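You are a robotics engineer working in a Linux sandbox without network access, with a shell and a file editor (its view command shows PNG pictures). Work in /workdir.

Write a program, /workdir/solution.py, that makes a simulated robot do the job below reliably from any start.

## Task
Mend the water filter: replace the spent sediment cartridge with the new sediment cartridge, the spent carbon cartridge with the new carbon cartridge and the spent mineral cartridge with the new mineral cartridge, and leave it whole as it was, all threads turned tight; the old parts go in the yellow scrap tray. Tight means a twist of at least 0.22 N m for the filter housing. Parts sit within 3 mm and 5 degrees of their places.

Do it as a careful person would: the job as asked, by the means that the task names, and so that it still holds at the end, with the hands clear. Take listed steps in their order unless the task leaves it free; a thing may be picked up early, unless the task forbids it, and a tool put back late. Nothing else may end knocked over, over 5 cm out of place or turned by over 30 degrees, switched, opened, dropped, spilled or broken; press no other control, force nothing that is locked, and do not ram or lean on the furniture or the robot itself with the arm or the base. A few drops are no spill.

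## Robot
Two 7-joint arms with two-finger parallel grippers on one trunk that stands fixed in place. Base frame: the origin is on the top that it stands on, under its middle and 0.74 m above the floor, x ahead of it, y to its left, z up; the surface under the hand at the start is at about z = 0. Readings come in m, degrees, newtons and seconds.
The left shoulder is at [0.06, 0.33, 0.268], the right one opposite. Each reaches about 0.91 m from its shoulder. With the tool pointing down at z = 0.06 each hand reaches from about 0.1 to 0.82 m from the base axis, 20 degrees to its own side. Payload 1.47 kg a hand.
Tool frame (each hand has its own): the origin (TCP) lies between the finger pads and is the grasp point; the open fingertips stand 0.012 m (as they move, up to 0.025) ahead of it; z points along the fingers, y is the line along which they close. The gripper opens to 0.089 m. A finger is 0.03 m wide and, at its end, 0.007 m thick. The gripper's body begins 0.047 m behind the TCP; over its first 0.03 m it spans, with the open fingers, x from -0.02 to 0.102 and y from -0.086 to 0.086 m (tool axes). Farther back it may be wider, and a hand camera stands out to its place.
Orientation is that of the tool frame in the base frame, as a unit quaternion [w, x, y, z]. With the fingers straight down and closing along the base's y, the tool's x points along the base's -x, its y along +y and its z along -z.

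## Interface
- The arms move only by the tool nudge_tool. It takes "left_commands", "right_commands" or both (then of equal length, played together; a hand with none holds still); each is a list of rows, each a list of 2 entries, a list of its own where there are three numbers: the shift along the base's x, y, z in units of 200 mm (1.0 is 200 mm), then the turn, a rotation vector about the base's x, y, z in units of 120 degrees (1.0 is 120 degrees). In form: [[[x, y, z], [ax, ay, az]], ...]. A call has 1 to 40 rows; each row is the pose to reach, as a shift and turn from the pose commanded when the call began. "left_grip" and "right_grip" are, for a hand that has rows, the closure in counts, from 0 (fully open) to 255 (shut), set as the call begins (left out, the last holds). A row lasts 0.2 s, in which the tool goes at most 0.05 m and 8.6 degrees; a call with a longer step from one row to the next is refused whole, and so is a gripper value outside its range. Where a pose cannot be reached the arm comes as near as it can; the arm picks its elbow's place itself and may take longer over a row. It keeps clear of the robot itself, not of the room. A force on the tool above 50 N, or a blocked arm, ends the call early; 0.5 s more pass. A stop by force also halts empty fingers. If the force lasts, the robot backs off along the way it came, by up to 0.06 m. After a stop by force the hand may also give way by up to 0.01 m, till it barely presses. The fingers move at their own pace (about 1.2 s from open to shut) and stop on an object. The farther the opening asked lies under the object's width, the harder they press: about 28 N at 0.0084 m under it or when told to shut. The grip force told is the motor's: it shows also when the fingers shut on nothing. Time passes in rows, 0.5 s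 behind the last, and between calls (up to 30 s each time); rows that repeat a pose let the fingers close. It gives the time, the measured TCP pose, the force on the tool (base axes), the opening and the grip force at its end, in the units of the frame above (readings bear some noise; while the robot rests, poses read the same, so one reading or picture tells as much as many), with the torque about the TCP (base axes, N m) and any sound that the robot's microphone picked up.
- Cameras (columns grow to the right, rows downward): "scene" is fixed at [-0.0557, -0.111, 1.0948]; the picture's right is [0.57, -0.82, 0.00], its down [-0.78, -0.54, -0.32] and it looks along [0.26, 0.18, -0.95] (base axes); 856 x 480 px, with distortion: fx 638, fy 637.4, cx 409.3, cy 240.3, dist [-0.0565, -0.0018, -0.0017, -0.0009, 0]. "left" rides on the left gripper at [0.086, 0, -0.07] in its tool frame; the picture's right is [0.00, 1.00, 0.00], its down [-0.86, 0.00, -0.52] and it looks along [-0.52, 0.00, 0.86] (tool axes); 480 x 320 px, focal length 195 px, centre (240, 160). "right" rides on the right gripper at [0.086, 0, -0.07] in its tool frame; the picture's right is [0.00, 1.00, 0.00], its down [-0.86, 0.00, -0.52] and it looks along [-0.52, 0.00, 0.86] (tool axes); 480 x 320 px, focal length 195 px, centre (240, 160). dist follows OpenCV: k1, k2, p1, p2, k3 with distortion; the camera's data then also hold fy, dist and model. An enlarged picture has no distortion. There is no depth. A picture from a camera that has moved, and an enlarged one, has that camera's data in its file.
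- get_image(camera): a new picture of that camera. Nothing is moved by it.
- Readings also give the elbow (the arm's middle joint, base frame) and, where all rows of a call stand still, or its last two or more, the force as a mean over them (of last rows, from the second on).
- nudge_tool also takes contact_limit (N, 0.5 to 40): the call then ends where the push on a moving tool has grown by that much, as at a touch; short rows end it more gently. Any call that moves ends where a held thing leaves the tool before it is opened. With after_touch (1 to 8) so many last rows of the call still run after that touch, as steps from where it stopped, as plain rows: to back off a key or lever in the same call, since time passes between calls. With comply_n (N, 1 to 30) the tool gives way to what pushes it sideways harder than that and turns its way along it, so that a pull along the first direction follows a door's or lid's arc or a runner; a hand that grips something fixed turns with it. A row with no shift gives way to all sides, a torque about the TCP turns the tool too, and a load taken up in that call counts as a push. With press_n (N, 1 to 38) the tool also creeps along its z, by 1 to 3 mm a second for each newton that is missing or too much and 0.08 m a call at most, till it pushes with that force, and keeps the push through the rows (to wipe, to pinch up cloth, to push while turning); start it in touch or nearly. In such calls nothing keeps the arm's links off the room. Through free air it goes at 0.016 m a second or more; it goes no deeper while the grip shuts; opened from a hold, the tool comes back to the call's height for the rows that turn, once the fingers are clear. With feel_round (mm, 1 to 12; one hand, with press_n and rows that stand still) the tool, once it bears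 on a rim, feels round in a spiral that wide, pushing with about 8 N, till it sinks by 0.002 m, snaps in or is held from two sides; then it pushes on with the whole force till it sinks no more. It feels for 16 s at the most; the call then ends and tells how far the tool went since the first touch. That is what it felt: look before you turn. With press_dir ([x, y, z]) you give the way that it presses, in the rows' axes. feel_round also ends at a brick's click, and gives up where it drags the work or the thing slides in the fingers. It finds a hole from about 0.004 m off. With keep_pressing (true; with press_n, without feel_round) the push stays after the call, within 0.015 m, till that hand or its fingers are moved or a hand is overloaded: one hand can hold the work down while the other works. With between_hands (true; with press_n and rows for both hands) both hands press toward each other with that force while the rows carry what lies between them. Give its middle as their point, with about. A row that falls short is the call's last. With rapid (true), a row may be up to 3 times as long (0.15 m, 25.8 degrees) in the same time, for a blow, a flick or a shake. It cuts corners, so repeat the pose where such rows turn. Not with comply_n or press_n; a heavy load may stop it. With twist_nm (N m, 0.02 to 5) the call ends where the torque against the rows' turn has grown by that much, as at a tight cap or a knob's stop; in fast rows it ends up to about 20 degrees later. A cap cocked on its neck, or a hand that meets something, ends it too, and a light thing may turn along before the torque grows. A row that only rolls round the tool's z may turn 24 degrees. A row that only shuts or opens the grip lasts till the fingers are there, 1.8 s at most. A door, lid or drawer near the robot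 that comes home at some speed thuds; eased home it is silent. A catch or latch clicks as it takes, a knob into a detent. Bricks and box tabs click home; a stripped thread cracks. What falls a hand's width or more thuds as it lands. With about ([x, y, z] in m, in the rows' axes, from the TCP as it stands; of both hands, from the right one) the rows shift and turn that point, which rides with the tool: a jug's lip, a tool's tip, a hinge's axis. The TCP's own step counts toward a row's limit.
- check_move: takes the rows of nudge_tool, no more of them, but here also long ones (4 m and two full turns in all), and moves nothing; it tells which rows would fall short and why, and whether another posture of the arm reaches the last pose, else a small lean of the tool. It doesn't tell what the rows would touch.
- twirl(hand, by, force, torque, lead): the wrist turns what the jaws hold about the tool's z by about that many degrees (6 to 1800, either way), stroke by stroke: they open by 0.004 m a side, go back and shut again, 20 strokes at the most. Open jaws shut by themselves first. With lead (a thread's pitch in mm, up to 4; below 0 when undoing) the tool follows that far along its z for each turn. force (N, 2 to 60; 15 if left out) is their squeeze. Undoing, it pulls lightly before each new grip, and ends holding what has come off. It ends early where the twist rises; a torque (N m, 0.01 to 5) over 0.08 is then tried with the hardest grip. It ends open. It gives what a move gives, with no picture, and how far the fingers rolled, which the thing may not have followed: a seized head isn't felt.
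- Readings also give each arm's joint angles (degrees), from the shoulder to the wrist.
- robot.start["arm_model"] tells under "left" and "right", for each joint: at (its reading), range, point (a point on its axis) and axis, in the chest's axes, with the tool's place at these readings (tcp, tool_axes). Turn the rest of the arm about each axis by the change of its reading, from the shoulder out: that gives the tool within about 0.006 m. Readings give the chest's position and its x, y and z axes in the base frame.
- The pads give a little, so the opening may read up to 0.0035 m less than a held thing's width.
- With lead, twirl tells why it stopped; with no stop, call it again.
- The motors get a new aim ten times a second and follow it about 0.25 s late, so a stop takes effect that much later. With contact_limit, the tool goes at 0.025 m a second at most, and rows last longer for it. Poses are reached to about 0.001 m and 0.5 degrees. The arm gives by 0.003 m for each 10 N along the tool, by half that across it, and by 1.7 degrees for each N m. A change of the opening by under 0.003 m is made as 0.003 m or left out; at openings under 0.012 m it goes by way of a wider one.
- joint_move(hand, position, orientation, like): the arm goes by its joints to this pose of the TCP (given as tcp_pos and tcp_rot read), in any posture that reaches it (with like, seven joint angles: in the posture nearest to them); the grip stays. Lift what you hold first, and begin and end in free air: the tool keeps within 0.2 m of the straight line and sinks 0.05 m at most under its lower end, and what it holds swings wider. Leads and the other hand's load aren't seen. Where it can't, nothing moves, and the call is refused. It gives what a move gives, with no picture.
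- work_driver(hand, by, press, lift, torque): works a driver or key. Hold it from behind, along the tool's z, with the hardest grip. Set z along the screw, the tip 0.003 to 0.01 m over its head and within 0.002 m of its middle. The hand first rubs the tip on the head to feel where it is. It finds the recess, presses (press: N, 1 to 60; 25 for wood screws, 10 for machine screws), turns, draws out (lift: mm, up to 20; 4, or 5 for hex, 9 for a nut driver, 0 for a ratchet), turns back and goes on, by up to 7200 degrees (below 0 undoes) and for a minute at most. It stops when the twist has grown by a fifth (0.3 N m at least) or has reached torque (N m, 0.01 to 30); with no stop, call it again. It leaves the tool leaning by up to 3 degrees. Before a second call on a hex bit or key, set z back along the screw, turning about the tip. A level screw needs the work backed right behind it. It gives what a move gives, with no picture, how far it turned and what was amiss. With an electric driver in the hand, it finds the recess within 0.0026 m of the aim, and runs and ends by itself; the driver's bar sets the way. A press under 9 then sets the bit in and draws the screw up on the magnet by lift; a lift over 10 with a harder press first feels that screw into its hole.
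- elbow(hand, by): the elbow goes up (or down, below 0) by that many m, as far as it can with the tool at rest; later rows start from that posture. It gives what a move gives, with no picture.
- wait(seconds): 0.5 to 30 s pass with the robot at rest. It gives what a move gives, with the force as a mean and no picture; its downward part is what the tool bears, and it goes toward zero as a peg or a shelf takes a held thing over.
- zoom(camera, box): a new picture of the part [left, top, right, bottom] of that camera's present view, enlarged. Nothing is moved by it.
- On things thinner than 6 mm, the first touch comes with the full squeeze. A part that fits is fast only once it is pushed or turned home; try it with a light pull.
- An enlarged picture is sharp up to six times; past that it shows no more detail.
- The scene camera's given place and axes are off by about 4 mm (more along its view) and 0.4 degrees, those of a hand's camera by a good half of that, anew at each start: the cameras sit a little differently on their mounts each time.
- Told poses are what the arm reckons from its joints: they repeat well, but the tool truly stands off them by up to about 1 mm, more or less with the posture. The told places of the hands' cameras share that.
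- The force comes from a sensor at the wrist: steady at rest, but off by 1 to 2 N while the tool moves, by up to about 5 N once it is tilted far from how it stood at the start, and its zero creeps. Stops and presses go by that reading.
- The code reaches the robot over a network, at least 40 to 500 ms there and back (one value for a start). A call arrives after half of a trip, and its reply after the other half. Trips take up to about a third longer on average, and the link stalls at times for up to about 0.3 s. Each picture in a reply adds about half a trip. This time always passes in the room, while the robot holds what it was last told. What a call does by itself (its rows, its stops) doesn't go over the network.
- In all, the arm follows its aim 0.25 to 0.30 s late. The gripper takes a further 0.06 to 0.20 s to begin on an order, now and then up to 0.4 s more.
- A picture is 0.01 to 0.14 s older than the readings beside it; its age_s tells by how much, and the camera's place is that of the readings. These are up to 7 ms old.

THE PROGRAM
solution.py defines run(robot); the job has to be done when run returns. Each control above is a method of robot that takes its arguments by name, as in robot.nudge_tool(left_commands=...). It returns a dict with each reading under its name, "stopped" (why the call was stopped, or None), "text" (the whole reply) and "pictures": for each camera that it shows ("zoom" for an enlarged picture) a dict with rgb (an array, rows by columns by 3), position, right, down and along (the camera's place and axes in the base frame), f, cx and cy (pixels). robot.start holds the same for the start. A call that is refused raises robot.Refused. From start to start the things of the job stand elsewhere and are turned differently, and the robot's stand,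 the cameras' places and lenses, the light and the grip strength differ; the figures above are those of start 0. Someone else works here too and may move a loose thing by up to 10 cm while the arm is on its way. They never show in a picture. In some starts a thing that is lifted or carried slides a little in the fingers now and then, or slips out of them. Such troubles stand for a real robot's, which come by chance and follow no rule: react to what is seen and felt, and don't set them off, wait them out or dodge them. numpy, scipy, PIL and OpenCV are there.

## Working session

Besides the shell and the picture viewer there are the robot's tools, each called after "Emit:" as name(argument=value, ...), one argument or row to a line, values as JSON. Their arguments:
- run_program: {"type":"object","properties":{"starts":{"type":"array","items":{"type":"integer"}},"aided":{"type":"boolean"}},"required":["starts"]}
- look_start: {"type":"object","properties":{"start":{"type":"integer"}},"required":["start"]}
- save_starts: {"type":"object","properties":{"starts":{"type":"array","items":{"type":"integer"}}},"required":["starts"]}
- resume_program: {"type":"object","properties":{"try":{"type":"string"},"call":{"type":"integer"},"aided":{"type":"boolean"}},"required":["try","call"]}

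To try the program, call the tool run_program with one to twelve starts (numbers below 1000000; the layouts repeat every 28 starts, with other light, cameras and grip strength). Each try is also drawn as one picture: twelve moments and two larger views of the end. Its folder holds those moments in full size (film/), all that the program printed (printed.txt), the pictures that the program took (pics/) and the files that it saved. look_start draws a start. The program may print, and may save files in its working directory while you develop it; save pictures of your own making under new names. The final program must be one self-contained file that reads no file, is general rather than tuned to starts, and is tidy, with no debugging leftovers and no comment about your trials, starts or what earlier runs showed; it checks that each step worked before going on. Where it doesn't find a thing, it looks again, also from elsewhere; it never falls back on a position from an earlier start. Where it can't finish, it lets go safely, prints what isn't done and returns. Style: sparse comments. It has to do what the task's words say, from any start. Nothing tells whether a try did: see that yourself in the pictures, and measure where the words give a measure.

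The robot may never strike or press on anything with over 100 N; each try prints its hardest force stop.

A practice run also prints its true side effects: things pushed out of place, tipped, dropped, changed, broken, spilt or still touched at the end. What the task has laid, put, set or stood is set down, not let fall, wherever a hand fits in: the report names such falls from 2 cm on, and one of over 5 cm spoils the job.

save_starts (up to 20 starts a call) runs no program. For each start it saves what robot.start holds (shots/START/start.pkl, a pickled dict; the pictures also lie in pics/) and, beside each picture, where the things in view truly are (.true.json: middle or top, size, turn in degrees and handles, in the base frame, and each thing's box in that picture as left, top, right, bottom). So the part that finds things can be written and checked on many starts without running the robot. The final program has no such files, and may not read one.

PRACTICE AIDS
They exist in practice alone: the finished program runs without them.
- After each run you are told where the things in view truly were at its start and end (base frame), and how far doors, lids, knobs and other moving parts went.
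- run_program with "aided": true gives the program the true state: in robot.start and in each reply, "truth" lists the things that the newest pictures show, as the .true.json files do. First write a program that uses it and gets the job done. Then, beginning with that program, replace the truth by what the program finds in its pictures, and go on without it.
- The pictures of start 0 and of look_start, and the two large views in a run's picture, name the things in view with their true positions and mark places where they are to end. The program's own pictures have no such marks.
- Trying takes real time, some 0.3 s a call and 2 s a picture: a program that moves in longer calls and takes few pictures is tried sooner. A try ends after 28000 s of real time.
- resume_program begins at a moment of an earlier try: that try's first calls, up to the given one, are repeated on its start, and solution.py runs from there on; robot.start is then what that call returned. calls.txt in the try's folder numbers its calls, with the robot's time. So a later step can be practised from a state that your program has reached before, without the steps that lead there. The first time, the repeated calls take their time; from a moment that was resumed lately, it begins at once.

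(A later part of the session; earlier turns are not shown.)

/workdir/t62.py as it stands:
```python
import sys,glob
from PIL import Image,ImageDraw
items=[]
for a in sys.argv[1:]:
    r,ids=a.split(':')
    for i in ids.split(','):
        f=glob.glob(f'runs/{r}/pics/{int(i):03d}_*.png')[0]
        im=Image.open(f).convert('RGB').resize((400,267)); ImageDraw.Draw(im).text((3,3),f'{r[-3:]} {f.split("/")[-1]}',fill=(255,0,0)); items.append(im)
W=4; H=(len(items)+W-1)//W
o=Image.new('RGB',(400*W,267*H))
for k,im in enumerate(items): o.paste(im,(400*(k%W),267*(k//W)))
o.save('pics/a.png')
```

View /workdir/pics/a.png

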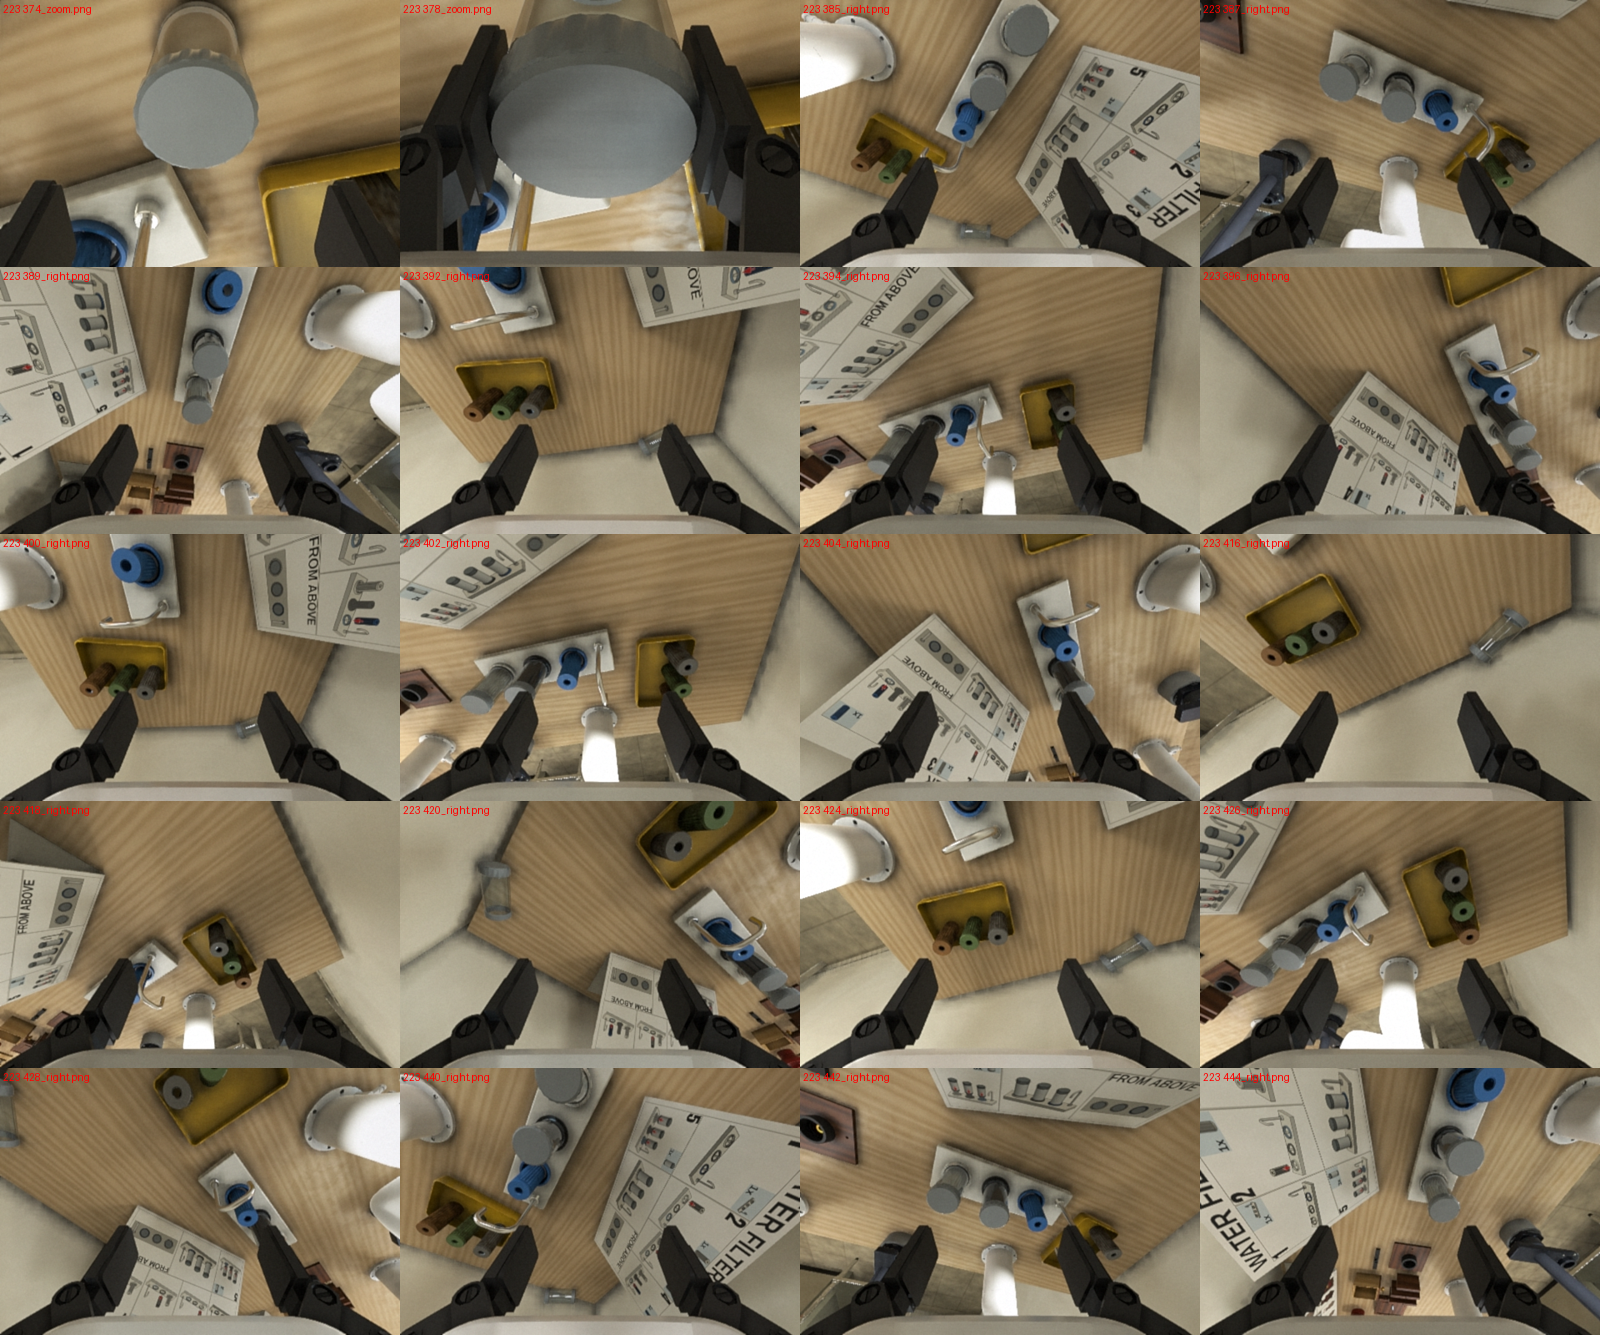

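```bash
cd /workdir && python3 t62.py 033_start220:141,206,465,522 033_start221:92,133,295,347 2>/dev/null || python3 t62.py 033_start220:141,206,465,522 033_start221:133,147,295,347 033_start227:162,219,277,297 033_start223:92,95 033_start227:434,437; md5sum solution.py final_v5.py runs/033_start229/solution.py
```

```text
d7a1fb34d54279e3fc37248cc6fd864e  solution.py
d7a1fb34d54279e3fc37248cc6fd864e  final_v5.py
d7a1fb34d54279e3fc37248cc6fd864e  runs/033_start229/solution.py
```

View /workdir/pics/a.png

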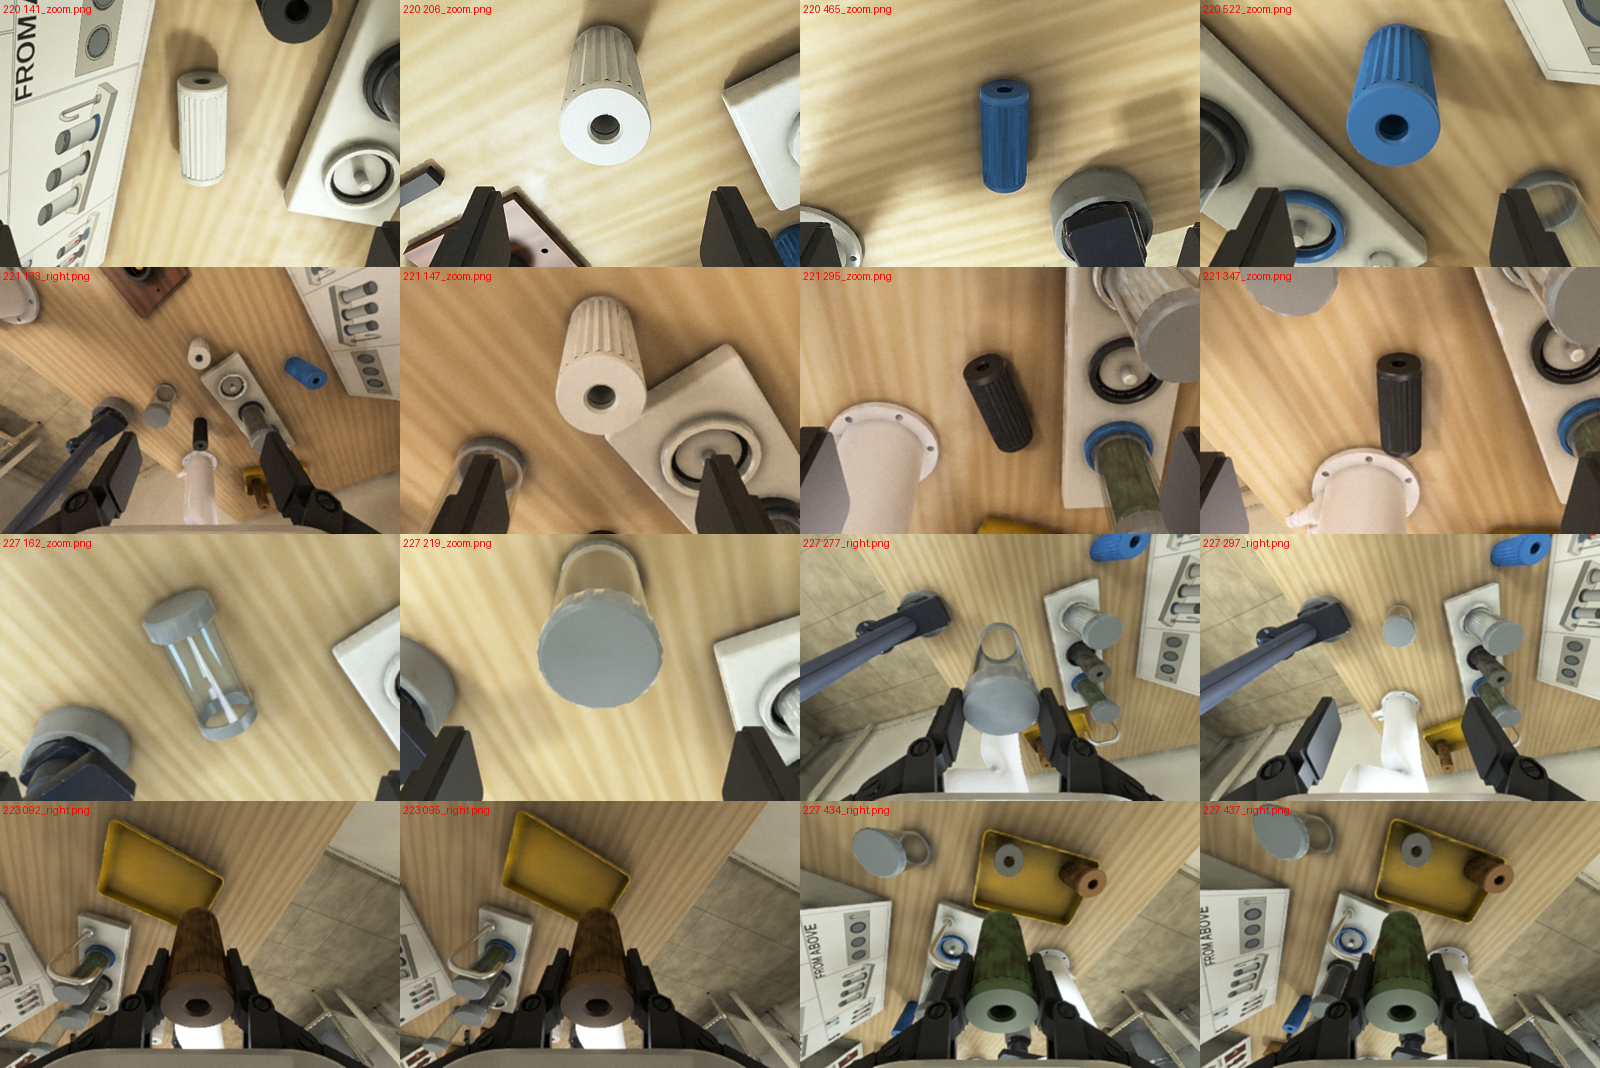

